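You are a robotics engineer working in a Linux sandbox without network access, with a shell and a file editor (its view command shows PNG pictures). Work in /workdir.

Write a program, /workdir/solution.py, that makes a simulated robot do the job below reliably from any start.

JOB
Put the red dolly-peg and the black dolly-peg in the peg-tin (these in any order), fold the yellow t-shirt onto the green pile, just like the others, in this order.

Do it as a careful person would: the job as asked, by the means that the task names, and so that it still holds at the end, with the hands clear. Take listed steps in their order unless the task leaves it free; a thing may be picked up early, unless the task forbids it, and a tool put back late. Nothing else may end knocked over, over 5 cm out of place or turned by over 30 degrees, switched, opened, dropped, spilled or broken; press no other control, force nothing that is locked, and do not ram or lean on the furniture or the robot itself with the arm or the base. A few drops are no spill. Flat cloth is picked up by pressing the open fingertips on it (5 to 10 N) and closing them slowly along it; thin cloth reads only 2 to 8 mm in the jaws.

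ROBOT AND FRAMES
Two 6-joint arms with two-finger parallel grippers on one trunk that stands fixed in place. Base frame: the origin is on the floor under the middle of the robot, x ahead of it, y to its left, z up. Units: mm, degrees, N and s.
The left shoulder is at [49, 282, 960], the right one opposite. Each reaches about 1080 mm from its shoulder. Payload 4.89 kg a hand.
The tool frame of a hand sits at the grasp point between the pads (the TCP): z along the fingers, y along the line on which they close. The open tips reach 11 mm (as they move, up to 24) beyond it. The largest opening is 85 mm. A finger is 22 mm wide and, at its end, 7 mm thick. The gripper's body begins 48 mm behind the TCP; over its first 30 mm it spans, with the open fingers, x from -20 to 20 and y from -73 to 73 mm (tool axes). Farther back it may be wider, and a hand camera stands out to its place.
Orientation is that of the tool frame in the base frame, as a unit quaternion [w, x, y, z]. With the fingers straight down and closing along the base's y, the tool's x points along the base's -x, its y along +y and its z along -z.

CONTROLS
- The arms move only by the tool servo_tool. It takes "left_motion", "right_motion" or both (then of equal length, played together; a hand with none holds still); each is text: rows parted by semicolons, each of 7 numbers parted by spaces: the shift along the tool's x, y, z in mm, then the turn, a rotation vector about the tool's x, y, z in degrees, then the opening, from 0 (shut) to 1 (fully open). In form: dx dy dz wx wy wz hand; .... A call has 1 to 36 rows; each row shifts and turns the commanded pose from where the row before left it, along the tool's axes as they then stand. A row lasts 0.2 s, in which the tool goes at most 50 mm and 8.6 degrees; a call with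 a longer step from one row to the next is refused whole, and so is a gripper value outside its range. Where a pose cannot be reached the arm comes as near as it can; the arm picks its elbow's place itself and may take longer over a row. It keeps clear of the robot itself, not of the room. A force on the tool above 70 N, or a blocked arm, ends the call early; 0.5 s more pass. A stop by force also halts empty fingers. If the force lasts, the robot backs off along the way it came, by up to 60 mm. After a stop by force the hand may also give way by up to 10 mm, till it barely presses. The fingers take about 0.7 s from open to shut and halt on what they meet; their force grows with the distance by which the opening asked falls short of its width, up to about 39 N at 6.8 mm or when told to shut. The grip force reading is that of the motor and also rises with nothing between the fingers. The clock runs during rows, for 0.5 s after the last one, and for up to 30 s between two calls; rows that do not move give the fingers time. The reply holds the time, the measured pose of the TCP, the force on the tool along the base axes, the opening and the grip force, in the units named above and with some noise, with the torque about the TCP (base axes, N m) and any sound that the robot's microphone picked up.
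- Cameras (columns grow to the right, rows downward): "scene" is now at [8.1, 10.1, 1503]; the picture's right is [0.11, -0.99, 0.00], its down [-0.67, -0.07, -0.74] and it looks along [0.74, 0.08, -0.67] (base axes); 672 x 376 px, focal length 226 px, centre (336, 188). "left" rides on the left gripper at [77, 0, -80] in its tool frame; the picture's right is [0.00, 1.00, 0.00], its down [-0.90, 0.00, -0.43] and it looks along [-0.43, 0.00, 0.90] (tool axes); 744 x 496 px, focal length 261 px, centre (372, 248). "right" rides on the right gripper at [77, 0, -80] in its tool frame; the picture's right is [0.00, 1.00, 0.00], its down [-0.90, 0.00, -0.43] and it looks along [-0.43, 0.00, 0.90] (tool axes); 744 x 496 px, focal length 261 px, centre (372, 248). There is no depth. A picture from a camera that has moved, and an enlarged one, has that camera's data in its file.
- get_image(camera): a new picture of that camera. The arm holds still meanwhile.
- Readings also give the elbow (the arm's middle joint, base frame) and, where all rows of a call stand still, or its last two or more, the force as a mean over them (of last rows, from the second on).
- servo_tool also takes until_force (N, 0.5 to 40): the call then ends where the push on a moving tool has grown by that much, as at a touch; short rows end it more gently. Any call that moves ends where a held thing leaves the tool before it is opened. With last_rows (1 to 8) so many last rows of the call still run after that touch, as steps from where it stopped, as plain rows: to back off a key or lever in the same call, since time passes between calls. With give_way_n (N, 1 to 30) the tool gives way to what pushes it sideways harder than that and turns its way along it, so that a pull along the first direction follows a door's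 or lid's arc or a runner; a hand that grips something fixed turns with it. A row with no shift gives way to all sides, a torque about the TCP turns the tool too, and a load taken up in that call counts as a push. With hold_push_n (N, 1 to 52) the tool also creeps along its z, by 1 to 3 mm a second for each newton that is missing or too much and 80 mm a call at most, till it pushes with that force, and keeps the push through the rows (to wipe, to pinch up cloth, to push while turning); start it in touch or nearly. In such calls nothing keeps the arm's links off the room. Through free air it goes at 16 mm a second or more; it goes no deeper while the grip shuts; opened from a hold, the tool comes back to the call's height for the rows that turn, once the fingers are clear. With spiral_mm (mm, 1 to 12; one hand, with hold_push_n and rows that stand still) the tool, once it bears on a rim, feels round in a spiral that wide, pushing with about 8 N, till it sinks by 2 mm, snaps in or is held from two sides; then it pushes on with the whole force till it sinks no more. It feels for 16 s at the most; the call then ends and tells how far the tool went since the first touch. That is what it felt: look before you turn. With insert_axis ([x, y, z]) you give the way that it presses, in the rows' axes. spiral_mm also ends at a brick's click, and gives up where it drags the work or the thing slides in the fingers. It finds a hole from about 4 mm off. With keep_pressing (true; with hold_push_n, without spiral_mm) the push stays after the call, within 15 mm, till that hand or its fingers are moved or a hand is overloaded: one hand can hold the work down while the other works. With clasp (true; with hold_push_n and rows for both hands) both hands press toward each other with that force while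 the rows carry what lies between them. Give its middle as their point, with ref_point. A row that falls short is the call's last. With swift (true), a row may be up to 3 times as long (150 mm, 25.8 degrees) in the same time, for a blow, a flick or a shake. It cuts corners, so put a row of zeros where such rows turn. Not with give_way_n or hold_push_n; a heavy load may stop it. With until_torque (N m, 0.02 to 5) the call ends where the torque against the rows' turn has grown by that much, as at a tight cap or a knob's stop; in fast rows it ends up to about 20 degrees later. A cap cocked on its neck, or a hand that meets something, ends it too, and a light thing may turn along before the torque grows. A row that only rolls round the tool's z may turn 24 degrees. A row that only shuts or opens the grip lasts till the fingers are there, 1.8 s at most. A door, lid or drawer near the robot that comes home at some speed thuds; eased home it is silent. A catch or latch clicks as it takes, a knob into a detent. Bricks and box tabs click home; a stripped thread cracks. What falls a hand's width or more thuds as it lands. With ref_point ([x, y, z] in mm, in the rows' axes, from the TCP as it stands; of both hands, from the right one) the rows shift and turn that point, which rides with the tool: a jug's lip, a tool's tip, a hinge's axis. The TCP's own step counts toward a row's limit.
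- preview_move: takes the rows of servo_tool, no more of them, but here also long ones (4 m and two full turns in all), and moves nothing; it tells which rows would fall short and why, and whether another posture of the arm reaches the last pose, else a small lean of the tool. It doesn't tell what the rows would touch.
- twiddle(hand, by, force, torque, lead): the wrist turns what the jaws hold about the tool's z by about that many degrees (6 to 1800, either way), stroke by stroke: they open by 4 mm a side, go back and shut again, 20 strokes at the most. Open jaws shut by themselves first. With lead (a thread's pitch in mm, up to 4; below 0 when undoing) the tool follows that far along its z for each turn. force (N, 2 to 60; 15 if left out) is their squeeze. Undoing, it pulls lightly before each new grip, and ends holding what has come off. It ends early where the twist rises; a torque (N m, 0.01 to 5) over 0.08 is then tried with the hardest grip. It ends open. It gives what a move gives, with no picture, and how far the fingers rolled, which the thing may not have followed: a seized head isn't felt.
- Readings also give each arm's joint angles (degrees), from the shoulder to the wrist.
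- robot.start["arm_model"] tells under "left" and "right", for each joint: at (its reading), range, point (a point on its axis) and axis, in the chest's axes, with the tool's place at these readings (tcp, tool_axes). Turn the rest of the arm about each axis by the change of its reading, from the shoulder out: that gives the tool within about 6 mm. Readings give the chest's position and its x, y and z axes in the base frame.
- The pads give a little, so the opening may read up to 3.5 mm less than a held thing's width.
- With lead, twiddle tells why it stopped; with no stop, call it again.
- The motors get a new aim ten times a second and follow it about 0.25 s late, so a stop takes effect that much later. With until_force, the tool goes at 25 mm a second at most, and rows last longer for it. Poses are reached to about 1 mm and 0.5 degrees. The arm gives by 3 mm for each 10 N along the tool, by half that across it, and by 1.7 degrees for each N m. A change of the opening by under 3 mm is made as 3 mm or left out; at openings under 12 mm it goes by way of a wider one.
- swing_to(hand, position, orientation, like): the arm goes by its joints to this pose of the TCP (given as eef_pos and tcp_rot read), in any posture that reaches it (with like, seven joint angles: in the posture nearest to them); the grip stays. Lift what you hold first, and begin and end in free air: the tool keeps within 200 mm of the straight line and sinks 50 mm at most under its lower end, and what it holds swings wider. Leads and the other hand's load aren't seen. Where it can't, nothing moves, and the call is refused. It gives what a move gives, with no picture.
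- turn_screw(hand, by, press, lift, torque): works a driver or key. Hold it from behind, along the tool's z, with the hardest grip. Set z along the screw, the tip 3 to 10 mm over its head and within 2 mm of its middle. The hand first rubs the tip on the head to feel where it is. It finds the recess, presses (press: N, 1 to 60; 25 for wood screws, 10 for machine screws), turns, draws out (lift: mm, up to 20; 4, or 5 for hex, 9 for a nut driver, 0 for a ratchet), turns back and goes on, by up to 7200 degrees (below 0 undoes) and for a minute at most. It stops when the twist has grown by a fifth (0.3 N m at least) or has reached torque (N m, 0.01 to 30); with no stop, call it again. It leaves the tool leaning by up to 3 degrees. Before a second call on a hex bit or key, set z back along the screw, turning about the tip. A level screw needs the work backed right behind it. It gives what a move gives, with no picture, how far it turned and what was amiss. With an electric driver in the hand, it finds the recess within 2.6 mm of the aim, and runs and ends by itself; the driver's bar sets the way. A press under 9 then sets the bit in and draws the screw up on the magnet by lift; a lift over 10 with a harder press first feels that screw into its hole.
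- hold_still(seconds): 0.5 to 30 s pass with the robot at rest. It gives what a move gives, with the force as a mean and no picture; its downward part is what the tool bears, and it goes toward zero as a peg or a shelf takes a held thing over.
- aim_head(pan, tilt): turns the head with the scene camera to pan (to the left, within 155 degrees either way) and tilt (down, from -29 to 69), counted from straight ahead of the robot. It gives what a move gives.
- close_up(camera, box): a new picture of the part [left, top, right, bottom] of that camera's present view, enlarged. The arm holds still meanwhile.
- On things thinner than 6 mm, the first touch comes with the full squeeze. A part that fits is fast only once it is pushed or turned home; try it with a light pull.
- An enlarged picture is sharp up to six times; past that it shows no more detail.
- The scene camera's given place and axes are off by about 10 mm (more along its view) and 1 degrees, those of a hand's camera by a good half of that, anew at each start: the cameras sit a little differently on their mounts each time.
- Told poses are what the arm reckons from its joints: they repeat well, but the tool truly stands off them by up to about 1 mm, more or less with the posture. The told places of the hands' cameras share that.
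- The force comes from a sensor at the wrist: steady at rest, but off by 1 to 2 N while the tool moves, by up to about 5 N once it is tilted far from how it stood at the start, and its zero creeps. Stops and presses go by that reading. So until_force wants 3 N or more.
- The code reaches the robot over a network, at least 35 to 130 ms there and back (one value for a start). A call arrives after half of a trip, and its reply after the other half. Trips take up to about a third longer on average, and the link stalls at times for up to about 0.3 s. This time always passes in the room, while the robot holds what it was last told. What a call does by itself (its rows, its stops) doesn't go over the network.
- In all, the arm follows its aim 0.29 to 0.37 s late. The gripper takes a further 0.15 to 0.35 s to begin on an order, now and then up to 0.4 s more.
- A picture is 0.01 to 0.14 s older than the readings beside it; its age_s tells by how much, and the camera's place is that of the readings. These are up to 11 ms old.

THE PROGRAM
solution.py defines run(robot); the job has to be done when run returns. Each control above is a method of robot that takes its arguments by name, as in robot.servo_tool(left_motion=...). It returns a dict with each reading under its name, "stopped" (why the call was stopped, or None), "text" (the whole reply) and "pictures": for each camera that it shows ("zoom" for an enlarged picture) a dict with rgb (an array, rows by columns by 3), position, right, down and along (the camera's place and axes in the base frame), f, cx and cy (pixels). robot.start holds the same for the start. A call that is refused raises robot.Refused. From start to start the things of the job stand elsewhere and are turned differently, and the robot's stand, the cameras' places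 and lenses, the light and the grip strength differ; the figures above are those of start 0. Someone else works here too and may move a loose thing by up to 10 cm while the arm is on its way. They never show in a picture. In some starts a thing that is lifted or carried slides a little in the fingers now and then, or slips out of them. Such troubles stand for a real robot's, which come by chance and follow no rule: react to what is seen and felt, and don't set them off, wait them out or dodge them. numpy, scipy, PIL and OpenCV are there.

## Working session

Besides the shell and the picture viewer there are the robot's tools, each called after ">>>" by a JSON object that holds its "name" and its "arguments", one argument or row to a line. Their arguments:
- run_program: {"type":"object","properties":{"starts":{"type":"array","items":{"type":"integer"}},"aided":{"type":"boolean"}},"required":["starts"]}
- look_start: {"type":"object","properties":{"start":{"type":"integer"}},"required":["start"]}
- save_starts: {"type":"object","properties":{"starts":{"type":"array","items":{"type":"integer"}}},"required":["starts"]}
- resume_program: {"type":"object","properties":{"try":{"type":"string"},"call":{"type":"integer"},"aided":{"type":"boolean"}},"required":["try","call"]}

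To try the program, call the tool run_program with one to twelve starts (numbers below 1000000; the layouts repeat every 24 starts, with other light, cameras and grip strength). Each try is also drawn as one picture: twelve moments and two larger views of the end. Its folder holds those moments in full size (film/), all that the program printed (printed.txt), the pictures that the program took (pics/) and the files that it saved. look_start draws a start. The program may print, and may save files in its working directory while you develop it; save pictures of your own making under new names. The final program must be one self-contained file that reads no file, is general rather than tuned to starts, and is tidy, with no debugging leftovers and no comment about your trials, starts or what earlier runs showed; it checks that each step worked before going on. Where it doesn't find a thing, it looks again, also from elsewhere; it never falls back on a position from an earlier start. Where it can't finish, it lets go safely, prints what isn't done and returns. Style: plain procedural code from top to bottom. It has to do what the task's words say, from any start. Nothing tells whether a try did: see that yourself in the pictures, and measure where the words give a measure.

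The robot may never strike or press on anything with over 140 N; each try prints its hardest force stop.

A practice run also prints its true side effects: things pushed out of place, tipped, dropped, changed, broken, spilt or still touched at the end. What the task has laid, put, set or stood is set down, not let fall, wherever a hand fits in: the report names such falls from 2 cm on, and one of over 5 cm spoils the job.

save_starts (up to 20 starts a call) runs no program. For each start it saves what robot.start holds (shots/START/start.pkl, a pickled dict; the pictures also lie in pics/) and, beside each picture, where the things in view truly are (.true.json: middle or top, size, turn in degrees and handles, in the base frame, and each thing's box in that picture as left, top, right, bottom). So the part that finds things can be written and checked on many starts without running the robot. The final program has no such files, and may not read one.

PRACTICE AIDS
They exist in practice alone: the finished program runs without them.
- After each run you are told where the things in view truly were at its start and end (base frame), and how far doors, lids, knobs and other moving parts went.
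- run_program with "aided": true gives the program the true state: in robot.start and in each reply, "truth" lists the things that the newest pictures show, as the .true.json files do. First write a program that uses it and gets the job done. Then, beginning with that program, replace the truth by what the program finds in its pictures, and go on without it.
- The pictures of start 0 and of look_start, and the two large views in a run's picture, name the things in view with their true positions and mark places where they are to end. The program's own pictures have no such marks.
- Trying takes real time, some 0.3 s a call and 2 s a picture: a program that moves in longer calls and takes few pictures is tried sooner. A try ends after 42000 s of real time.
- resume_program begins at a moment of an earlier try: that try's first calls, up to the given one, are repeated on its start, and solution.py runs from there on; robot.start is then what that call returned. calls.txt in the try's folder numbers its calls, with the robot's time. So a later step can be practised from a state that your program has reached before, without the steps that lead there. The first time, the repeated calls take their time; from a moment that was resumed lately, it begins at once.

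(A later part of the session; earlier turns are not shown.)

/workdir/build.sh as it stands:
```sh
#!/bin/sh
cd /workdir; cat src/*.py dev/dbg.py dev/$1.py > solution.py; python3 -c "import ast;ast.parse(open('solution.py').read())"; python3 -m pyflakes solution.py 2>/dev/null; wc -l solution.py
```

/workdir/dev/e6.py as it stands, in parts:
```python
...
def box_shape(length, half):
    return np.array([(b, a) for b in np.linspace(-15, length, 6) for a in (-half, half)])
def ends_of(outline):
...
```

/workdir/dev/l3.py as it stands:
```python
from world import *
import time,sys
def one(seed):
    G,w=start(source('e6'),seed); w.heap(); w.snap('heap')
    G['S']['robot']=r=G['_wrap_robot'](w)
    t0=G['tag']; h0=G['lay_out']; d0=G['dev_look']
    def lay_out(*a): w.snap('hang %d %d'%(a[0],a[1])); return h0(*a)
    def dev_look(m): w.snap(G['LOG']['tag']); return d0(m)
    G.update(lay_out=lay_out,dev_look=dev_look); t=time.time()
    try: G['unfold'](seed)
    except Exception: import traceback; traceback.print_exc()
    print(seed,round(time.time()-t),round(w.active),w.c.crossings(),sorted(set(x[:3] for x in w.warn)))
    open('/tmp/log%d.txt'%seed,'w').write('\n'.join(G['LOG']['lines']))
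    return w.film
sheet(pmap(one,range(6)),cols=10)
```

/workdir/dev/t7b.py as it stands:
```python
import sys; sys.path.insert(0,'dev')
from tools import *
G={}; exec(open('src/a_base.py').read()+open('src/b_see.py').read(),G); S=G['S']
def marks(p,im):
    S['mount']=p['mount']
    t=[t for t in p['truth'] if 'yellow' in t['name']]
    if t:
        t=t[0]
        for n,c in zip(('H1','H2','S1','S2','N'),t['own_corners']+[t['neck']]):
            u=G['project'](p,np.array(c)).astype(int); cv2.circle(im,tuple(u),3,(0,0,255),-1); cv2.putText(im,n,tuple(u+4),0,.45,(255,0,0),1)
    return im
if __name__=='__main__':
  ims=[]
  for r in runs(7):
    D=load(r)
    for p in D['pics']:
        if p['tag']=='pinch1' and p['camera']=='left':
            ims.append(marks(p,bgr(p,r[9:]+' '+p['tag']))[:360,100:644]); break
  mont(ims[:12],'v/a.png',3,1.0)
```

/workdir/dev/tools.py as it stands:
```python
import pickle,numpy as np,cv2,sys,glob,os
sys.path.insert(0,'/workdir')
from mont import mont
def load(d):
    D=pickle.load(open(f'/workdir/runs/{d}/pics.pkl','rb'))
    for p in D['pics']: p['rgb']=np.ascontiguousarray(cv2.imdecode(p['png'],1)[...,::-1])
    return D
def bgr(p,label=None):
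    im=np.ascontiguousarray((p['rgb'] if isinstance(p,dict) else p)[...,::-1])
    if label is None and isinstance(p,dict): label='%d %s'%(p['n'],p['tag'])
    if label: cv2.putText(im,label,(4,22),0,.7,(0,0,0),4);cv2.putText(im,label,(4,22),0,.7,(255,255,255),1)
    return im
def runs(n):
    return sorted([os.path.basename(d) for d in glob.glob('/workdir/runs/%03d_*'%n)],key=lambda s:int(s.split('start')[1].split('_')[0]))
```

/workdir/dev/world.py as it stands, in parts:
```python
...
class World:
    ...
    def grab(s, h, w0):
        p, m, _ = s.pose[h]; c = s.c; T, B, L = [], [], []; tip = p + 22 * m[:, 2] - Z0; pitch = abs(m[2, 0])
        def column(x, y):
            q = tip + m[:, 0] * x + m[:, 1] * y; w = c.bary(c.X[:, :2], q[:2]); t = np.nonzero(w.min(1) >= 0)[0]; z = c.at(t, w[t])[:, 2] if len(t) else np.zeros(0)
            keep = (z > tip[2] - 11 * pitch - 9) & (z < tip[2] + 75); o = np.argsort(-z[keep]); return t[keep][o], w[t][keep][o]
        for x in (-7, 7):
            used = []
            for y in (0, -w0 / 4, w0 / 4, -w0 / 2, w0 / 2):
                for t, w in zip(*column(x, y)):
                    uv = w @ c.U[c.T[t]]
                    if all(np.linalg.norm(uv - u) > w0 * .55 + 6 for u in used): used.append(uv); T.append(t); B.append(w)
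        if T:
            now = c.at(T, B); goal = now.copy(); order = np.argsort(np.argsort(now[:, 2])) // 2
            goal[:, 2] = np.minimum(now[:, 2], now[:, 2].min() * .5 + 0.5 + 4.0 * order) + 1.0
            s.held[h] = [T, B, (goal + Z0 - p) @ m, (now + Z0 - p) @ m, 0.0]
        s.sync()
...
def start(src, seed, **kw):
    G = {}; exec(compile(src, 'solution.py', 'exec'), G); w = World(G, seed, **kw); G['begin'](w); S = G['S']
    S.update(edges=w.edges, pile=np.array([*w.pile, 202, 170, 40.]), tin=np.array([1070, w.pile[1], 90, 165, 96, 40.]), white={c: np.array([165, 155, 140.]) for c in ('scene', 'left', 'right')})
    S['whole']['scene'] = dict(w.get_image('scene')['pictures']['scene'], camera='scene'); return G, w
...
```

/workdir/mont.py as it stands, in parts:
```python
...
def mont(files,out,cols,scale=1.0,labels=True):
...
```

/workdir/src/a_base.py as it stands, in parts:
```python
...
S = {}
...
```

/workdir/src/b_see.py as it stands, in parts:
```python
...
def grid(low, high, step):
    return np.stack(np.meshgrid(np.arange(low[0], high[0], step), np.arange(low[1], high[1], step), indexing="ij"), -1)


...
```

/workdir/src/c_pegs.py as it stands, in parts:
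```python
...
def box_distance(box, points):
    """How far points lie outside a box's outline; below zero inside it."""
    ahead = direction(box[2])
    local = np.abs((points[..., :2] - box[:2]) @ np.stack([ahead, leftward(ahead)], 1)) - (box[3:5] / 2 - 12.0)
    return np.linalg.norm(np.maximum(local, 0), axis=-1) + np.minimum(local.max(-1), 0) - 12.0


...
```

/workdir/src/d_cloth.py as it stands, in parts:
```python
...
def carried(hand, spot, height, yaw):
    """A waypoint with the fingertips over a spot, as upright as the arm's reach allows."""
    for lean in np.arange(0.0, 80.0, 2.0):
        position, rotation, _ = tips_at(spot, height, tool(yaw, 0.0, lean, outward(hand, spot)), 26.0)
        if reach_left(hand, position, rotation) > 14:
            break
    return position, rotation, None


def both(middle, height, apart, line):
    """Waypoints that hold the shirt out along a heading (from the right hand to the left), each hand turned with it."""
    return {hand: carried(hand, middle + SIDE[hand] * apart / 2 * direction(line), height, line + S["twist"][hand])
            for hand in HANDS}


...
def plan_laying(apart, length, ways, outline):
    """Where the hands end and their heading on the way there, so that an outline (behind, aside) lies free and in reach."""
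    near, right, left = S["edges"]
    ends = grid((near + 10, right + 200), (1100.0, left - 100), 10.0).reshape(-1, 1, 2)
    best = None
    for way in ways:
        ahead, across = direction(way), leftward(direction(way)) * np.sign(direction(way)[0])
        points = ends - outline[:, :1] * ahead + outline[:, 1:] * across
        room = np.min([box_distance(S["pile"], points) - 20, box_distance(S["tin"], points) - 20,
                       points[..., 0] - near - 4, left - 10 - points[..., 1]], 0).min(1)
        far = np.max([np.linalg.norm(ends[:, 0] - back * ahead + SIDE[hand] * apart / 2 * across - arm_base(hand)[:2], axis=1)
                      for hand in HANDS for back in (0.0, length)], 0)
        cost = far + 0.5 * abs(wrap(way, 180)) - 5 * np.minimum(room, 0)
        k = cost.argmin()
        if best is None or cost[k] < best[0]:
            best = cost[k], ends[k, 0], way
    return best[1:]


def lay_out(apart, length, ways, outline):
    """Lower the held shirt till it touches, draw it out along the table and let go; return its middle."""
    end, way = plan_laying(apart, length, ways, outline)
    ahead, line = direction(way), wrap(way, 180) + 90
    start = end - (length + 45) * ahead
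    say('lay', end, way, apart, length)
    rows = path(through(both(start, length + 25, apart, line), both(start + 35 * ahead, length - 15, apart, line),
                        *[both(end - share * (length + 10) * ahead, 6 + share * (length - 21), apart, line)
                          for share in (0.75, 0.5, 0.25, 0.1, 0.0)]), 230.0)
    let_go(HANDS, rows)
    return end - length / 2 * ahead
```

View /workdir/v/a.png

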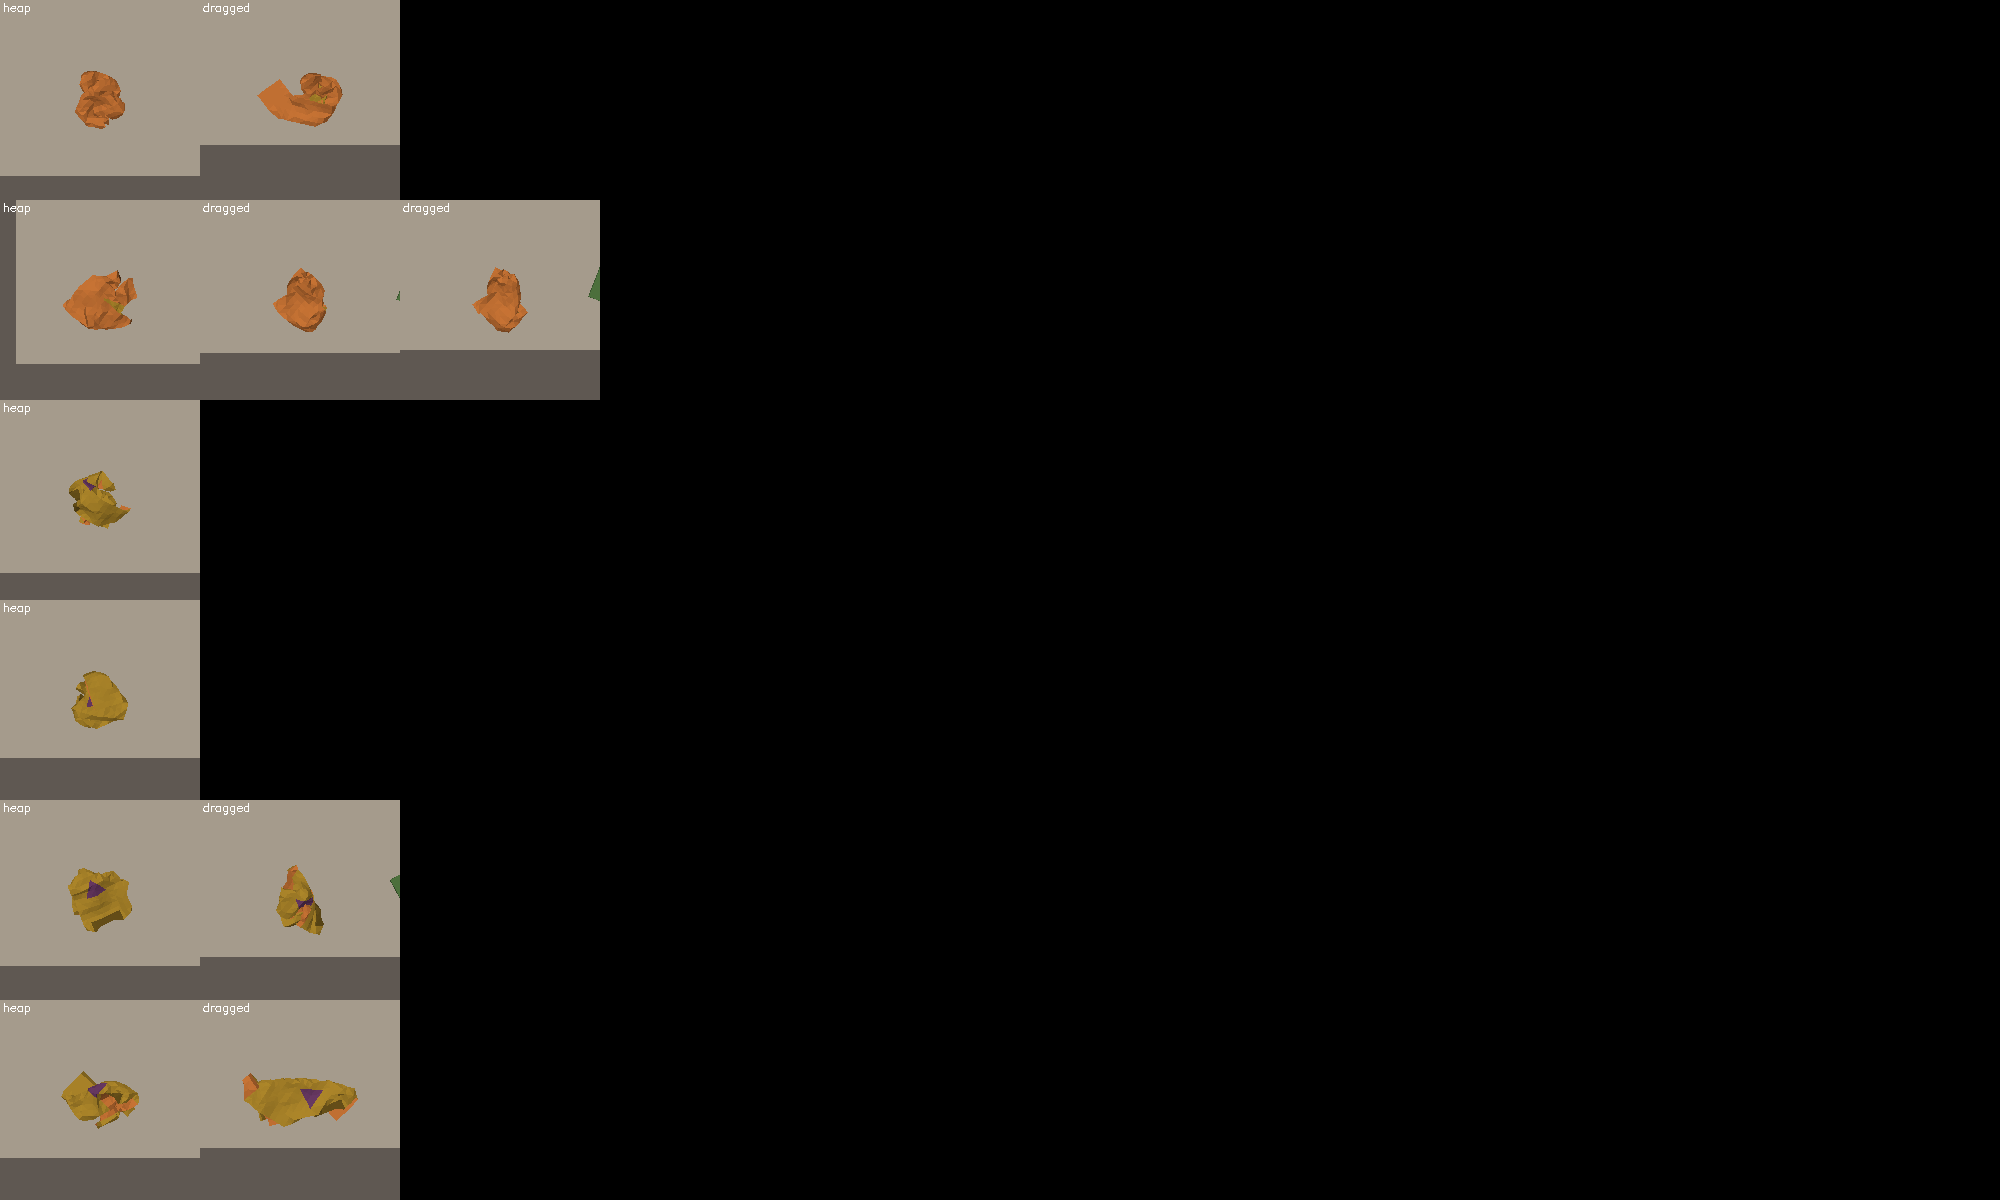

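```bash
cd /workdir && python3 - <<'E'
s=open('dev/world.py').read()
s=s.replace("goal[:, 2] = np.minimum(now[:, 2], now[:, 2].min() * .5 + 0.5 + 4.0 * order) + 1.0","goal[:, 2] += 1.0")
open('dev/world.py','w').write(s)
s=open('src/d_cloth.py').read()
s=s.replace("    return position, rotation, None\n","    return position, rotation, 0.0\n")
open('src/d_cloth.py','w').write(s)
s=open('dev/l3.py').read()
s=s.replace("import traceback; traceback.print_exc()","import traceback; print(traceback.format_exc().replace('solution.py','')[-300:])").replace(",cols=10","")
open('dev/l3.py','w').write(s)
s=open('dev/world.py').read()
s=s.replace("compile(src, 'solution.py', 'exec')","compile(src, '/tmp/src.py', 'exec')").replace("    G = {}; exec(","    open('/tmp/src.py', 'w').write(src); G = {}; exec(")
open('dev/world.py','w').write(s)
E
python3 dev/l3.py
```

```text
None 499 176 0.56; ('H1', 'S2') 428 375 0.85; ('H1', 'H2') 235 418 0.53; sim 83.56674648299104
1 19 46 0 []
None 334 360 0.77; ('H1', 'H2') 289 404 0.87; sim 45.96666751599984
2 10 25 0 []
None 251 222 0.37; ('S1', 'S2') 234 364 0.61; ('H1', 'H2') 295 401 0.33; sim 81.89999999999971
4 19 42 0 [('pile', 'left', 'hold1'), ('pile', 'right', 'hold1')]
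None 367 198 0.45; ('H2', 'S1') 418 374 0.88; ('H1', 'H2') 292 405 0.92; ('S1', 'S2') 421 353 0.71; sim 101.71667745595738
0 21 52 0 []
None 206 121 0.32; ('H2', 'S1') 348 343 0.72; None 525 246 0.63; None 530 238 0.63; sim 84.19999999999962
3 19 47 0 []
None 468 233 0.54; ('H2', 'S1') 394 146 0.42; ('H1', 'S1') 528 306 0.64; ('S1', 'S2') 484 317 0.61; sim 102.34999999999883
5 23 51 11 [('pile', 'right', 'hold3')]
```

View /workdir/v/a.png

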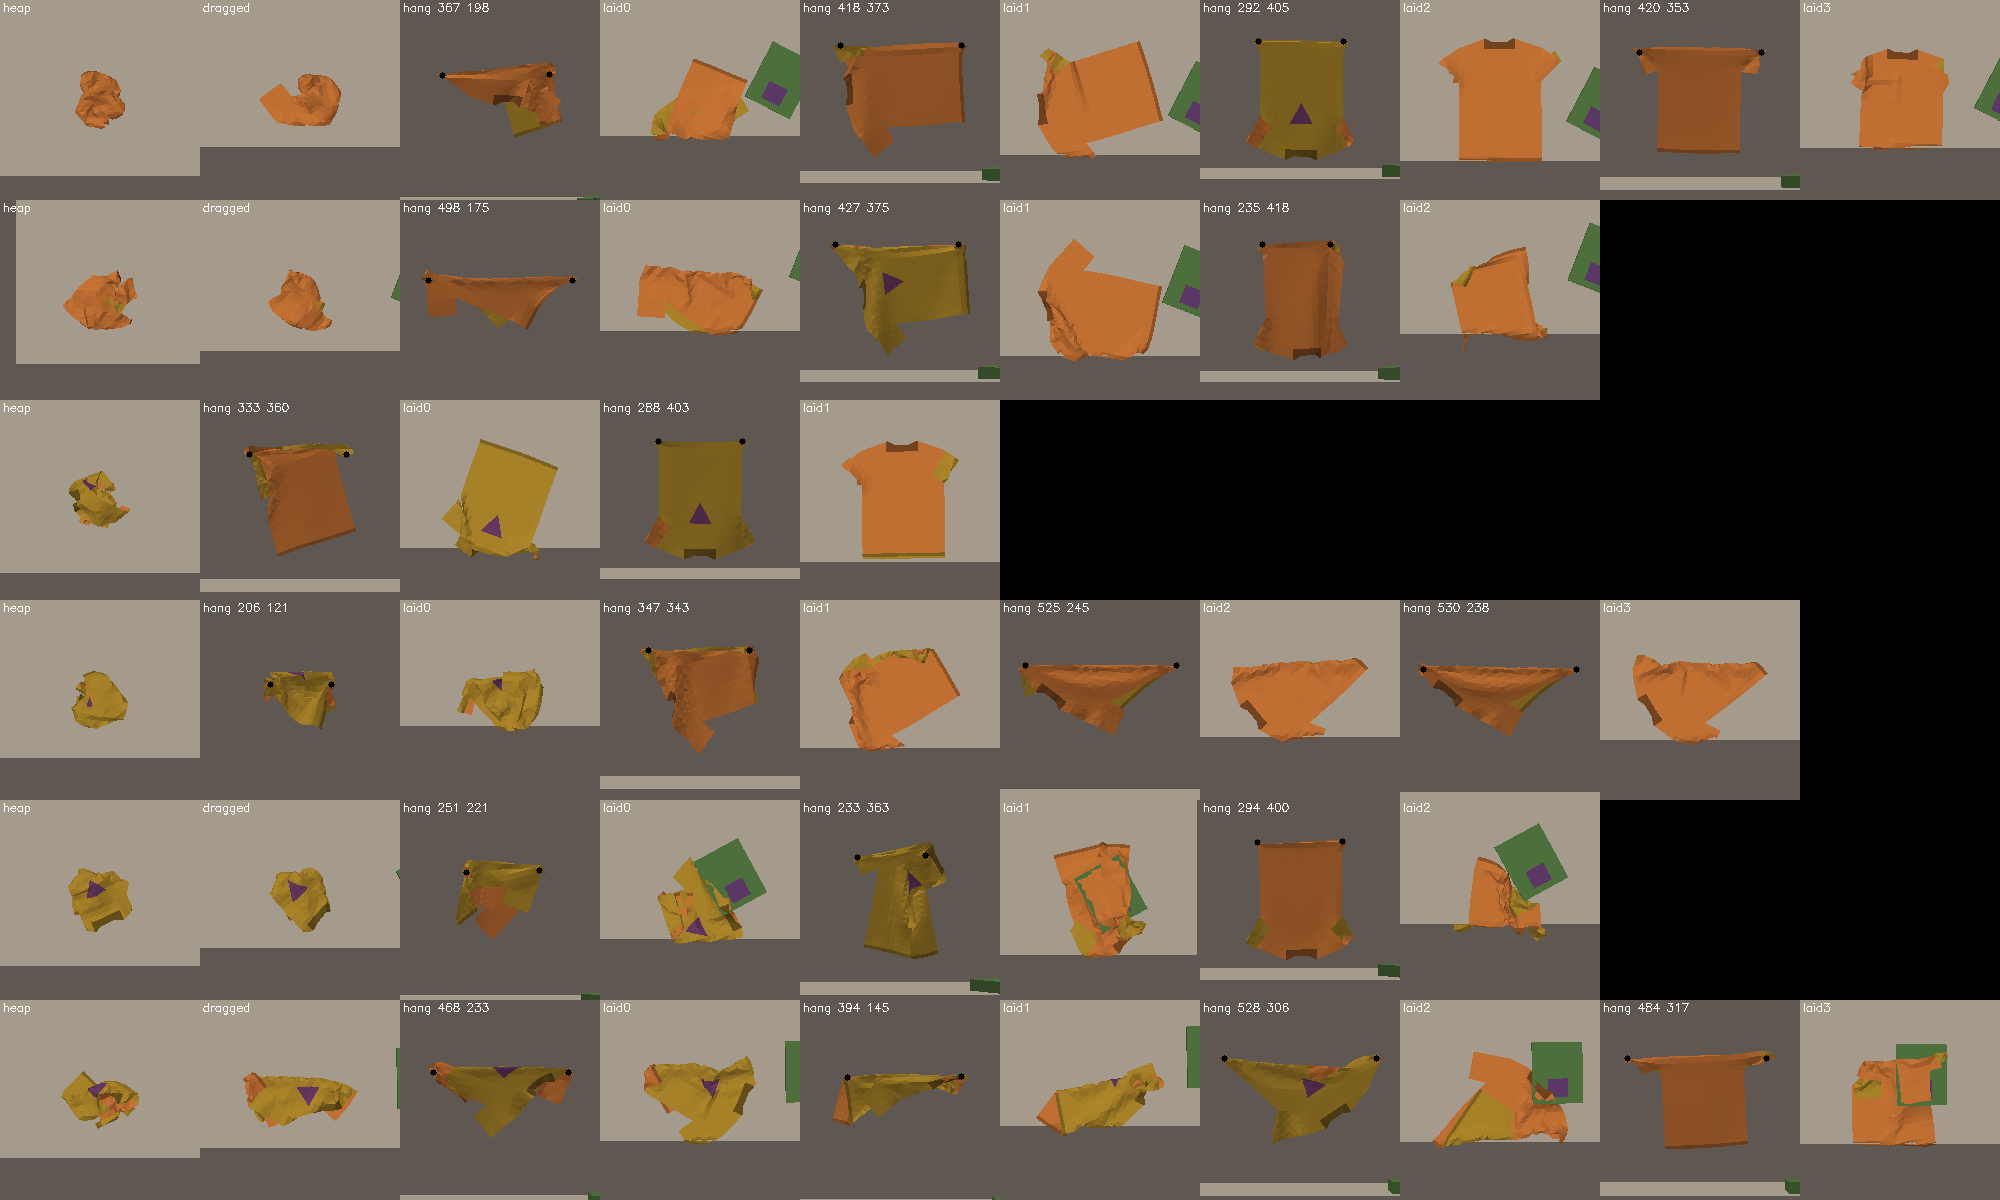

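```bash
cd /workdir && grep -h "lay \[" /tmp/log1.txt /tmp/log0.txt; python3 - <<'E'
s=open('src/d_cloth.py').read()
s=s.replace('''        room = np.min([box_distance(S["pile"], points) - 20, box_distance(S["tin"], points) - 20,
                       points[..., 0] - near - 4, left - 10 - points[..., 1]], 0).min(1)
''','''        room = np.min([box_distance(S["pile"], points) - 20, box_distance(S["tin"], points) - 20,
                       points[..., 0] - near - 4, left - 10 - points[..., 1]], 0).min(1)
''').replace("ends = grid((near + 10, right + 200), (1100.0, left - 100), 10.0)",'ends = grid((near + 10, max(S["pile"][1] + 200, -200)), (1100.0, left - 100), 10.0)')
open('src/d_cloth.py','w').write(s)
s=open('dev/e6.py').read()
s=s.replace("for b in np.linspace(-15, length, 6) for a in (-half, half)])","for b in np.linspace(-15, length, 8) for a in np.linspace(-half, half, 5)])")
open('dev/e6.py','w').write(s)
s=open('dev/l3.py').read()
s=s.replace("range(6)","[1,4,5,7]")
open('dev/l3.py','w').write(s)
E
python3 dev/l3.py;  grep -h "lay \[" /tmp/log1.txt; grep -B1 -A8 "lay \[" /tmp/log1.txt | tail -12 | cut -c1-200
```

```text
   lay [770.0, 27.0] 0.0 498.9 175.8
   lay [610.0, -3.0] 180.0 427.5 375.1
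   lay [1020.0, -3.0] 0.0 235.1 418.1
   lay [610.0, 18.8] 180.0 367.3 198.5
   lay [970.0, 38.8] 0.0 418.1 373.9
   lay [610.0, 18.8] 180.0 292.1 405.2
   lay [950.0, 38.8] 0.0 421.0 353.3
None 499 176 0.56; ('H1', 'S2') 429 370 0.9; ('H1', 'H2') 235 427 0.72; sim 83.56674648299104
1 20 45 0 []
None 468 233 0.53; ('H2', 'S1') 394 159 0.38; ('S1', 'S2') 346 353 0.72; ('H1', 'H2') 299 327 0.74; sim 99.94999999999897
5 22 50 0 []
None 251 222 0.41; ('H2', 'S1') 249 411 0.62; ('H1', 'S2') 360 429 0.75; ('H2', 'S1') 394 381 0.81; sim 104.51669973188595
4 24 55 0 [('reach', 'right', 'hold1')]
None 251 206 0.41; ('S1', 'S2') 489 315 0.66; ('H1', 'H2') 299 344 0.8; ('S1', 'S2') 414 351 0.82; sim 98.84999999999903
7 23 51 18 []
   lay [770.0, 29.8] 0.0 498.9 175.8
   lay [610.0, -0.2] 180.0 429.1 370.2
   lay [1020.0, -0.2] 0.0 235.2 427.3
   == hold2
--
   purple 0
   lay [1020.0, -0.2] 0.0 235.2 427.3
#50 t=78.7 real 2 rows 23  l [1010.8, 120.3, 846.7] F[0.0, 0.0, 0.0] w28.0 g0 r [1010.8, -120.6, 846.8] F[0.0, 0.0, 0.0] w28.0 g0 
   == laid2
#51 t=81.3 real 0 rows 10 {'swift': True} l [540.0, 610.0, 1130.0] F[0.0, 0.0, 0.0] w28.0 g0 r [540.1, -610.0, 1130.0] F[0.0, 0.0, 0.0] w28.0 g0 
#52 close_up scene {'centre': [742, -23, 740], 'own_corners': [[963, -118, 741], [941, 128, 741], [604, 130, 747], [659, -117, 741]], 'neck': [578, -56, 698], 'lies_open': np.float64(0.72)}
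#53 t=83.6 real 0 rows 8 {'swift': True} l [730.0, 149.9, 1130.0] F[0.0, 0.0, 0.0] w85.0 g0 r [730.0, -150.1, 1130.0] F[0.0, 0.0, 0.0] w85.0 g0 
#54 get_image left {'centre': [742, -23, 740], 'own_corners': [[963, -118, 741], [941, 128, 741], [604, 130, 747], [659, -117, 741]], 'neck': [578, -56, 698], 'lies_open': np.float64(0.72)}
#55 get_image right {'centre': [742, -23, 740], 'own_corners': [[963, -118, 741], [941, 128, 741], [604, 130, 747], [659, -117, 741]], 'neck': [578, -56, 698], 'lies_open': np.float64(0.72)}
   == hold3
```

View /workdir/v/a.png

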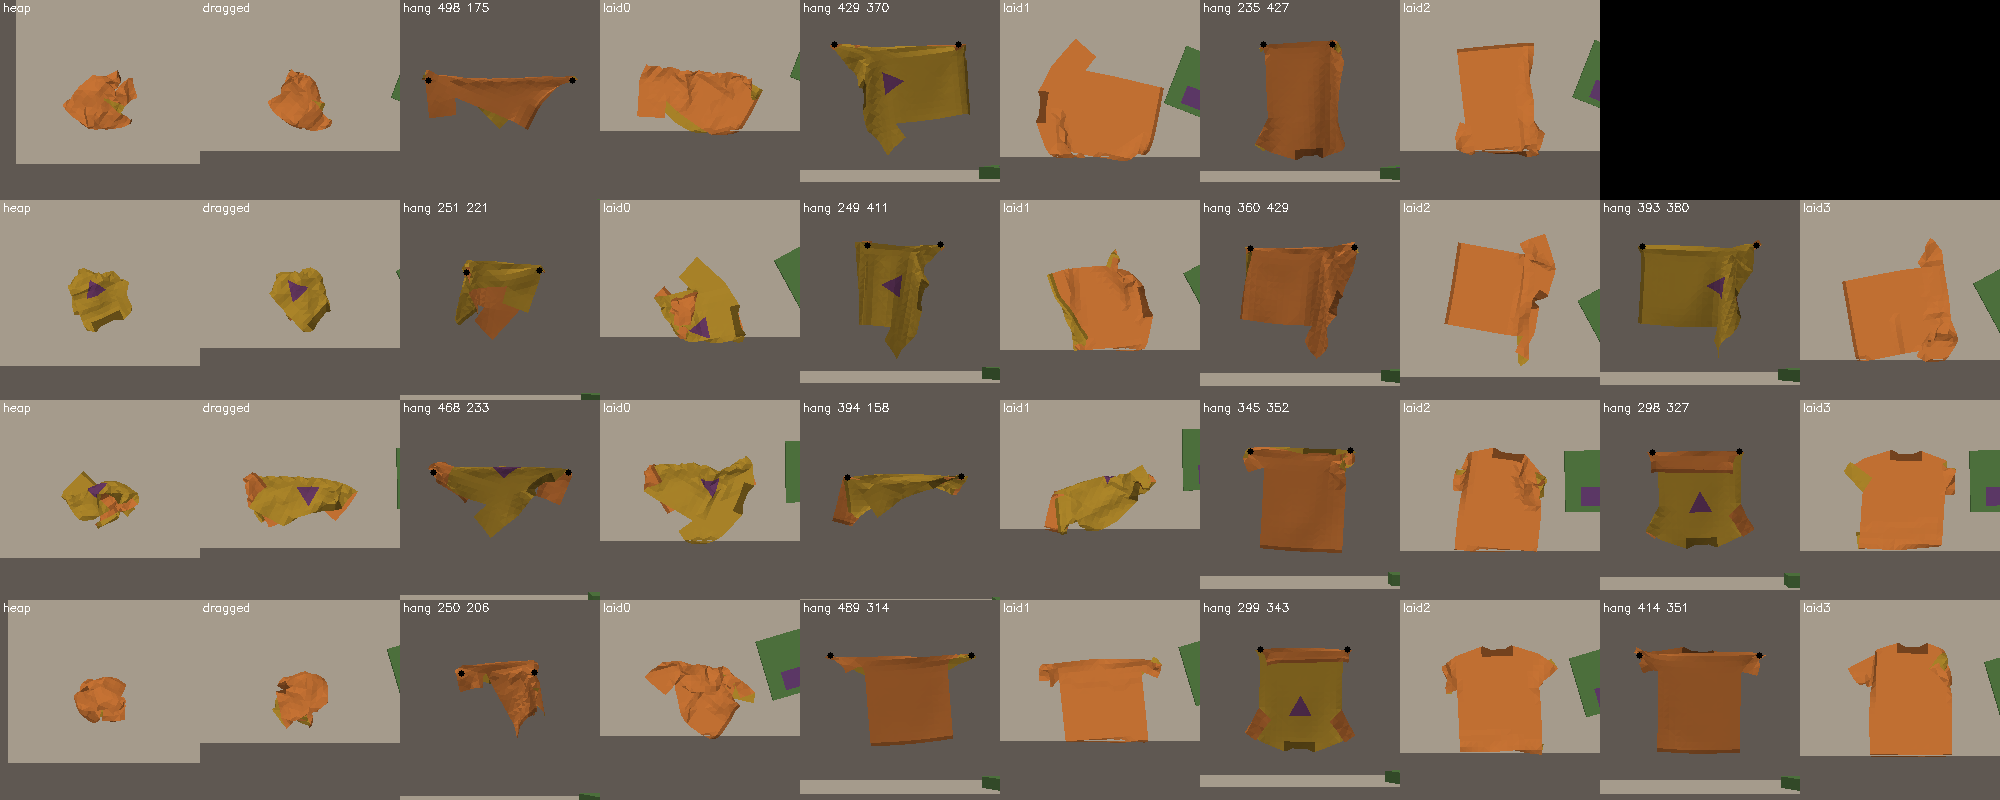

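```bash
cd /workdir && python3 - <<'E'
s=open('src/d_cloth.py').read()
s=s.replace("points[..., 0] - near - 4,","points[..., 0] - near - np.clip(435.0 - length, 18.0, 45.0),")
s=s.replace("start = end - (length + 45) * ahead","start = end - (length + 30) * ahead").replace("both(start + 35 * ahead, length - 15, apart, line)","both(start + 30 * ahead, length - 10, apart, line)").replace("both(end - share * (length + 10) * ahead, 6 + share * (length - 21), apart, line)","both(end - share * length * ahead, 6 + share * (length - 16), apart, line)")
open('src/d_cloth.py','w').write(s)
s=open('dev/l3.py').read()
s=s.replace("[1,4,5,7]","[1,4,5,7,8,9]")
open('dev/l3.py','w').write(s)
E
python3 dev/l3.py; ./build.sh e6; cat dev/fake.py | head -30
```

```text
None 251 222 0.42; ('H2', 'S1') 363 405 0.81; ('S1', 'S2') 471 330 0.68; ('H1', 'H2') 295 354 0.81; sim 102.71669900652292
4 25 53 0 []
None 251 206 0.37; ('S1', 'S2') 490 315 0.7; ('H1', 'H2') 306 378 0.89; sim 80.19999999999979
7 21 42 0 []
None 301 170 0.49; ('S1', 'S2') 485 245 0.6; ('H1', 'H2') 294 404 0.95; sim 81.29999999999973
9 19 39 0 [('arms', '', 'hold0')]
1164 solution.py
"""Kinematic stand-in: checks row limits and reach of a program's moves."""
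import numpy as np, pickle
from scipy.spatial.transform import Rotation as R
class Fake:
    class Refused(Exception): pass
    def __init__(s, G, k=0):
        s.G = G; s.start = pickle.load(open(f'/workdir/shots/{k}/start.pkl', 'rb')); s.t = 0
        s.pose = {}
        for h in ('left', 'right'):
            w, x, y, z = s.start[h + '_tcp_rot']; s.pose[h] = [np.array(s.start[h + '_eef_pos']), R.from_quat([x, y, z, w]).as_matrix(), 85.0]
    def reply(s):
        r = dict(stopped=None, text='', clock=s.t)
        for h, (p, m, w) in s.pose.items():
            q = R.from_matrix(m).as_quat()
            r.update({h + '_eef_pos': p.round(1).tolist(), h + '_tcp_rot': [q[3], *q[:3]], h + '_grip_width': max(w, 4.0), h + '_force': [0, 0, 0], h + '_mean force': [0, 0, 0], h + '_finger_force': 0})
        return r
    def hold_still(s, seconds): s.t += seconds + .5; return s.reply()
    def aim_head(s, **k): return s.reply()
    def servo_tool(s, **kw):
        f = 3 if kw.get('swift') else 1; n = 0
        for h in s.pose:
            if h + '_motion' in kw:
                rows = np.array([[float(v) for v in r.split()] for r in kw[h + '_motion'].split(';')]); n = len(rows); worst = 999
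                assert n <= 36
                for r in rows:
                    assert np.linalg.norm(r[:3]) <= 50 * f and np.linalg.norm(r[3:6]) <= 8.6 * f, r
                    p, m, w = s.pose[h]
                    s.pose[h] = [p + m @ r[:3], m @ R.from_rotvec(r[3:6], degrees=True).as_matrix(), r[6] * 85]
                    worst = min(worst, s.G['reach_left'](h, *s.pose[h][:2]))
                if worst < 0: print('  REACH', h, s.G['LOG']['tag'], round(float(worst)), s.pose[h][0].round(), np.round(s.G['posture'](h, *s.pose[h][:2]), 1))
```

>>> {"name": "run_program", "arguments": {
  "starts": [0,1,3,5,12,19,13,20],
  "aided": true
}}

```text
start 0: the program ran to its end; ended at 152 s after 99 calls; force stops 0; side effects: none; picture: runs/008_start0/film.png
truly, at the start (base frame, mm): red dolly-peg middle [729.0, 54.0, 748.0], turned 180.0 degrees; peg tin top [1048.0, -340.0, 744.0], turned -94.0 degrees; black dolly-peg middle [738.0, -31.0, 748.0], turned 94.0 degrees; yellow harvest t-shirt middle [835.0, 323.0, 766.0], its own corners (two of the hem, then the upper outer ends) [[850.0, 312.0, 741.0], [835.0, 377.0, 741.0], [825.0, 418.0, 745.0], [876.0, 233.0, 741.0]], the middle of its top edge [869.0, 433.0, 741.0], 24% lying open; folded harvest t-shirt middle [765.0, -362.0, 771.0], turned -101.0 degrees; folded harvest t-shirt middle [763.0, -362.0, 750.0], turned -104.0 degrees
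truly, at the end (base frame, mm): red dolly-peg middle [1070.0, -335.0, 752.0], turned 97.0 degrees; peg tin top [1048.0, -340.0, 744.0], turned -94.0 degrees; black dolly-peg middle [1054.0, -352.0, 752.0], turned -83.0 degrees; yellow harvest t-shirt middle [788.0, 16.0, 748.0], its own corners (two of the hem, then the upper outer ends) [[648.0, -130.0, 754.0], [633.0, 149.0, 764.0], [895.0, 142.0, 750.0], [935.0, -170.0, 745.0]], the middle of its top edge [978.0, 50.0, 742.0], 72% lying open; folded harvest t-shirt middle [765.0, -362.0, 771.0], turned -101.0 degrees; folded harvest t-shirt middle [763.0, -362.0, 750.0], turned -104.0 degrees
None 295 385 0.68; ('H1', 'H2') 262 417 0.72; sim 151.7
real 2209

start 1: the program ran to its end; ended at 165 s after 99 calls; force stops 0; side effects: none; picture: runs/008_start1/film.png
truly, at the start (base frame, mm): red dolly-peg middle [721.0, 0.0, 748.0], turned 8.0 degrees; peg tin top [1100.0, -369.0, 744.0], turned -96.0 degrees; black dolly-peg middle [698.0, -199.0, 748.0], turned -150.0 degrees; yellow harvest t-shirt middle [828.0, 282.0, 766.0], its own corners (two of the hem, then the upper outer ends) [[847.0, 281.0, 741.0], [797.0, 325.0, 741.0], [765.0, 353.0, 745.0], [913.0, 232.0, 741.0]], the middle of its top edge [792.0, 391.0, 741.0], 24% lying open; folded harvest t-shirt middle [785.0, -456.0, 771.0], turned -75.0 degrees; folded harvest t-shirt middle [784.0, -447.0, 750.0], turned -77.0 degrees
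truly, at the end (base frame, mm): red dolly-peg middle [1113.0, -385.0, 752.0], turned -114.0 degrees; peg tin top [1094.0, -365.0, 744.0], turned -94.0 degrees; black dolly-peg middle [1111.0, -348.0, 753.0], turned 66.0 degrees; yellow harvest t-shirt middle [821.0, -29.0, 746.0], its own corners (two of the hem, then the upper outer ends) [[642.0, -157.0, 744.0], [635.0, 148.0, 742.0], [941.0, 121.0, 741.0], [858.0, -185.0, 741.0]], the middle of its top edge [1010.0, -54.0, 742.0], 82% lying open
None 289 383 0.74; ('H1', 'H2') 294 377 0.82; sim 165.1
real 2412

start 3: the program ran to its end; ended at 202 s after 123 calls; force stops 0; side effects: none; picture: runs/008_start3/film.png
truly, at the start (base frame, mm): red dolly-peg middle [721.0, 126.0, 748.0], turned -114.0 degrees; peg tin top [1072.0, -287.0, 744.0], turned -92.0 degrees; black dolly-peg middle [830.0, 236.0, 748.0], turned 10.0 degrees; yellow harvest t-shirt middle [795.0, 479.0, 766.0], its own corners (two of the hem, then the upper outer ends) [[812.0, 472.0, 741.0], [778.0, 529.0, 741.0], [756.0, 565.0, 745.0], [861.0, 406.0, 741.0]], the middle of its top edge [793.0, 594.0, 741.0], 24% lying open; folded harvest t-shirt middle [778.0, -295.0, 771.0], turned -95.0 degrees; folded harvest t-shirt middle [776.0, -296.0, 750.0], turned -98.0 degrees
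truly, at the end (base frame, mm): red dolly-peg middle [1082.0, -290.0, 752.0], turned -110.0 degrees; peg tin top [1072.0, -287.0, 744.0], turned -92.0 degrees; black dolly-peg middle [1101.0, -313.0, 752.0], turned 83.0 degrees; yellow harvest t-shirt middle [848.0, 43.0, 746.0], its own corners (two of the hem, then the upper outer ends) [[649.0, -119.0, 742.0], [623.0, 189.0, 756.0], [934.0, 198.0, 741.0], [929.0, -127.0, 741.0]], the middle of its top edge [1043.0, 49.0, 742.0], 89% lying open; folded harvest t-shirt middle [778.0, -295.0, 771.0], turned -95.0 degrees; folded harvest t-shirt middle [776.0, -296.0, 750.0], turned -98.0 degrees
None 386 281 0.6; ('S1', 'S2') 448 285 0.65; ('H1', 'H2') 300 397 0.89; sim 202.1
real 2625

start 5: the program ran to its end; ended at 164 s after 101 calls; force stops 0; side effects: none; picture: runs/008_start5/film.png
truly, at the start (base frame, mm): red dolly-peg middle [873.0, -181.0, 748.0], turned 52.0 degrees; peg tin top [1092.0, -479.0, 744.0], turned -109.0 degrees; black dolly-peg middle [689.0, 97.0, 748.0], turned 12.0 degrees; yellow harvest t-shirt middle [763.0, 218.0, 766.0], its own corners (two of the hem, then the upper outer ends) [[776.0, 205.0, 741.0], [767.0, 271.0, 741.0], [761.0, 313.0, 745.0], [795.0, 125.0, 741.0]], the middle of its top edge [807.0, 324.0, 741.0], 24% lying open; folded harvest t-shirt middle [849.0, -488.0, 771.0], turned -71.0 degrees; folded harvest t-shirt middle [847.0, -482.0, 750.0], turned -74.0 degrees
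truly, at the end (base frame, mm): red dolly-peg middle [1107.0, -495.0, 752.0], turned 85.0 degrees; peg tin top [1092.0, -479.0, 744.0], turned -109.0 degrees; black dolly-peg middle [1091.0, -493.0, 752.0], turned 85.0 degrees; yellow harvest t-shirt middle [839.0, -10.0, 745.0], its own corners (two of the hem, then the upper outer ends) [[657.0, -156.0, 742.0], [648.0, 163.0, 742.0], [944.0, 140.0, 741.0], [941.0, -218.0, 745.0]], the middle of its top edge [1031.0, -7.0, 742.0], 89% lying open
None 276 379 0.75; ('H1', 'H2') 301 380 0.89; sim 163.4
real 2248

start 12: the program ran to its end; ended at 227 s after 140 calls; force stops 0; side effects: none; picture: runs/008_start12/film.png
truly, at the start (base frame, mm): red dolly-peg middle [891.0, 74.0, 748.0], turned -39.0 degrees; peg tin top [1106.0, -352.0, 744.0], turned -68.0 degrees; black dolly-peg middle [784.0, 13.0, 748.0], turned 32.0 degrees; yellow harvest t-shirt middle [869.0, 300.0, 766.0], its own corners (two of the hem, then the upper outer ends) [[886.0, 292.0, 741.0], [857.0, 352.0, 741.0], [838.0, 390.0, 745.0], [929.0, 222.0, 741.0]], the middle of its top edge [878.0, 415.0, 741.0], 24% lying open; folded harvest t-shirt middle [825.0, -400.0, 771.0], turned -72.0 degrees
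truly, at the end (base frame, mm): red dolly-peg middle [1111.0, -331.0, 752.0], turned 138.0 degrees; peg tin top [1106.0, -352.0, 744.0], turned -68.0 degrees; black dolly-peg middle [1119.0, -365.0, 752.0], turned -44.0 degrees; yellow harvest t-shirt middle [845.0, 4.0, 746.0], its own corners (two of the hem, then the upper outer ends) [[625.0, -142.0, 742.0], [651.0, 160.0, 742.0], [915.0, 146.0, 741.0], [922.0, -154.0, 741.0]], the middle of its top edge [1037.0, 11.0, 742.0], 85% lying open; folded harvest t-shirt middle [825.0, -400.0, 771.0], turned -72.0 degrees
None 286 383 0.73; ('H1', 'H2') 298 391 0.77; ('S1', 'S2') 474 306 0.71; ('H1', 'H2') 307 397 0.85; sim 227.1
real 3037

start 19: the program ran to its end; ended at 190 s after 112 calls; force stops 0; side effects: none; picture: runs/008_start19/film.png
truly, at the start (base frame, mm): red dolly-peg middle [722.0, 255.0, 748.0], turned -25.0 degrees; peg tin top [1030.0, -147.0, 744.0], turned -74.0 degrees; black dolly-peg middle [681.0, 389.0, 748.0], turned 162.0 degrees; yellow harvest t-shirt middle [817.0, 544.0, 766.0], its own corners (two of the hem, then the upper outer ends) [[835.0, 537.0, 741.0], [801.0, 595.0, 741.0], [780.0, 631.0, 745.0], [883.0, 470.0, 741.0]], the middle of its top edge [818.0, 659.0, 741.0], 24% lying open; folded harvest t-shirt middle [761.0, -195.0, 771.0], turned -82.0 degrees; folded harvest t-shirt middle [761.0, -187.0, 750.0], turned -85.0 degrees
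truly, at the end (base frame, mm): red dolly-peg middle [1054.0, -134.0, 752.0], turned 91.0 degrees; peg tin top [1030.0, -147.0, 744.0], turned -74.0 degrees; black dolly-peg middle [1016.0, -130.0, 752.0], turned 91.0 degrees; yellow harvest t-shirt middle [1042.0, 236.0, 759.0], its own corners (two of the hem, then the upper outer ends) [[1106.0, 158.0, 757.0], [1037.0, 428.0, 761.0], [1051.0, 367.0, 741.0], [1065.0, 4.0, 741.0]], the middle of its top edge [1023.0, 200.0, 741.0], 28% lying open; folded harvest t-shirt middle [761.0, -195.0, 771.0], turned -82.0 degrees; folded harvest t-shirt middle [761.0, -187.0, 750.0], turned -85.0 degrees
None 475 301 0.71; ('H1', 'H2') 300 403 0.28; sim 190.0
real 2375

start 13: the program ran to its end; ended at 190 s after 119 calls; force stops 0; side effects: none; picture: runs/008_start13/film.png
truly, at the start (base frame, mm): red dolly-peg middle [662.0, -170.0, 748.0], turned -148.0 degrees; peg tin top [1038.0, -514.0, 744.0], turned -127.0 degrees; black dolly-peg middle [728.0, -332.0, 748.0], turned 177.0 degrees; yellow harvest t-shirt middle [834.0, 125.0, 766.0], its own corners (two of the hem, then the upper outer ends) [[848.0, 112.0, 741.0], [840.0, 178.0, 741.0], [834.0, 220.0, 745.0], [866.0, 31.0, 741.0]], the middle of its top edge [880.0, 231.0, 741.0], 24% lying open; folded harvest t-shirt middle [785.0, -525.0, 771.0], turned -67.0 degrees; folded harvest t-shirt middle [782.0, -523.0, 750.0], turned -70.0 degrees
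truly, at the end (base frame, mm): red dolly-peg middle [1042.0, -523.0, 752.0], turned -144.0 degrees; peg tin top [1038.0, -514.0, 744.0], turned -127.0 degrees; black dolly-peg middle [1035.0, -498.0, 752.0], turned -136.0 degrees; yellow harvest t-shirt middle [847.0, 4.0, 745.0], its own corners (two of the hem, then the upper outer ends) [[626.0, -148.0, 742.0], [637.0, 172.0, 743.0], [922.0, 158.0, 741.0], [942.0, -166.0, 746.0]], the middle of its top edge [1045.0, 7.0, 742.0], 92% lying open
None 282 377 0.64; ('H1', 'H2') 279 415 0.74; ('S1', 'S2') 482 298 0.7; ('H1', 'H2') 313 394 0.92; sim 189.7
real 2862

start 20: the program ran to its end; ended at 172 s after 100 calls; force stops 0; side effects: none; picture: runs/008_start20/film.png
truly, at the start (base frame, mm): red dolly-peg middle [713.0, 171.0, 748.0], turned 180.0 degrees; black dolly-peg middle [671.0, 297.0, 748.0], turned 160.0 degrees; yellow harvest t-shirt middle [786.0, 458.0, 766.0], its own corners (two of the hem, then the upper outer ends) [[804.0, 458.0, 741.0], [753.0, 500.0, 741.0], [719.0, 526.0, 745.0], [873.0, 412.0, 741.0]], the middle of its top edge [745.0, 566.0, 741.0], 24% lying open; folded harvest t-shirt middle [846.0, -184.0, 771.0], turned -106.0 degrees; folded harvest t-shirt middle [844.0, -181.0, 750.0], turned -109.0 degrees
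truly, at the end (base frame, mm): red dolly-peg middle [1084.0, -268.0, 752.0], turned -114.0 degrees; peg tin top [1069.0, -255.0, 744.0], turned -92.0 degrees; black dolly-peg middle [1075.0, -248.0, 752.0], turned -114.0 degrees; yellow harvest t-shirt middle [1076.0, 211.0, 760.0], its own corners (two of the hem, then the upper outer ends) [[1100.0, 132.0, 789.0], [1075.0, 353.0, 773.0], [1110.0, 335.0, 741.0], [1094.0, 18.0, 741.0]], the middle of its top edge [1094.0, 190.0, 742.0], 28% lying open; folded harvest t-shirt middle [846.0, -184.0, 771.0], turned -106.0 degrees; folded harvest t-shirt middle [844.0, -181.0, 750.0], turned -109.0 degrees
None 287 384 0.76; ('H1', 'H2') 286 392 0.28; sim 171.7
real 2577
```

```bash
cd /workdir && cat > dev/t8.py <<'E'
from t7b import *
ims=[]
N=int(sys.argv[1]); sel=sys.argv[2:]
for r in runs(N):
    if sel and r.split('start')[1] not in sel: continue
    D=load(r); row=[]
    ps=[p for p in D['pics'] if p['tag'] and p['camera']=='scene']
    for k,p in enumerate(ps):
        if p['tag'].startswith('hold') and k+1<len(ps) and ps[k+1]['tag']==p['tag']: continue
        if p['tag']=='heap': continue
        im=marks(p,bgr(p,r[9:]+' '+p['tag']))
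        row.append(cv2.resize(im[:,60:612],(400,272),interpolation=cv2.INTER_AREA))
    row=row[:5] if len(row)<=5 else row[-5:]
    ims+=row+[np.zeros_like(row[0])]*(5-len(row))
mont(ims,'v/a.png',5)
E
python3 dev/t8.py 8
```

```text
(no output)
```

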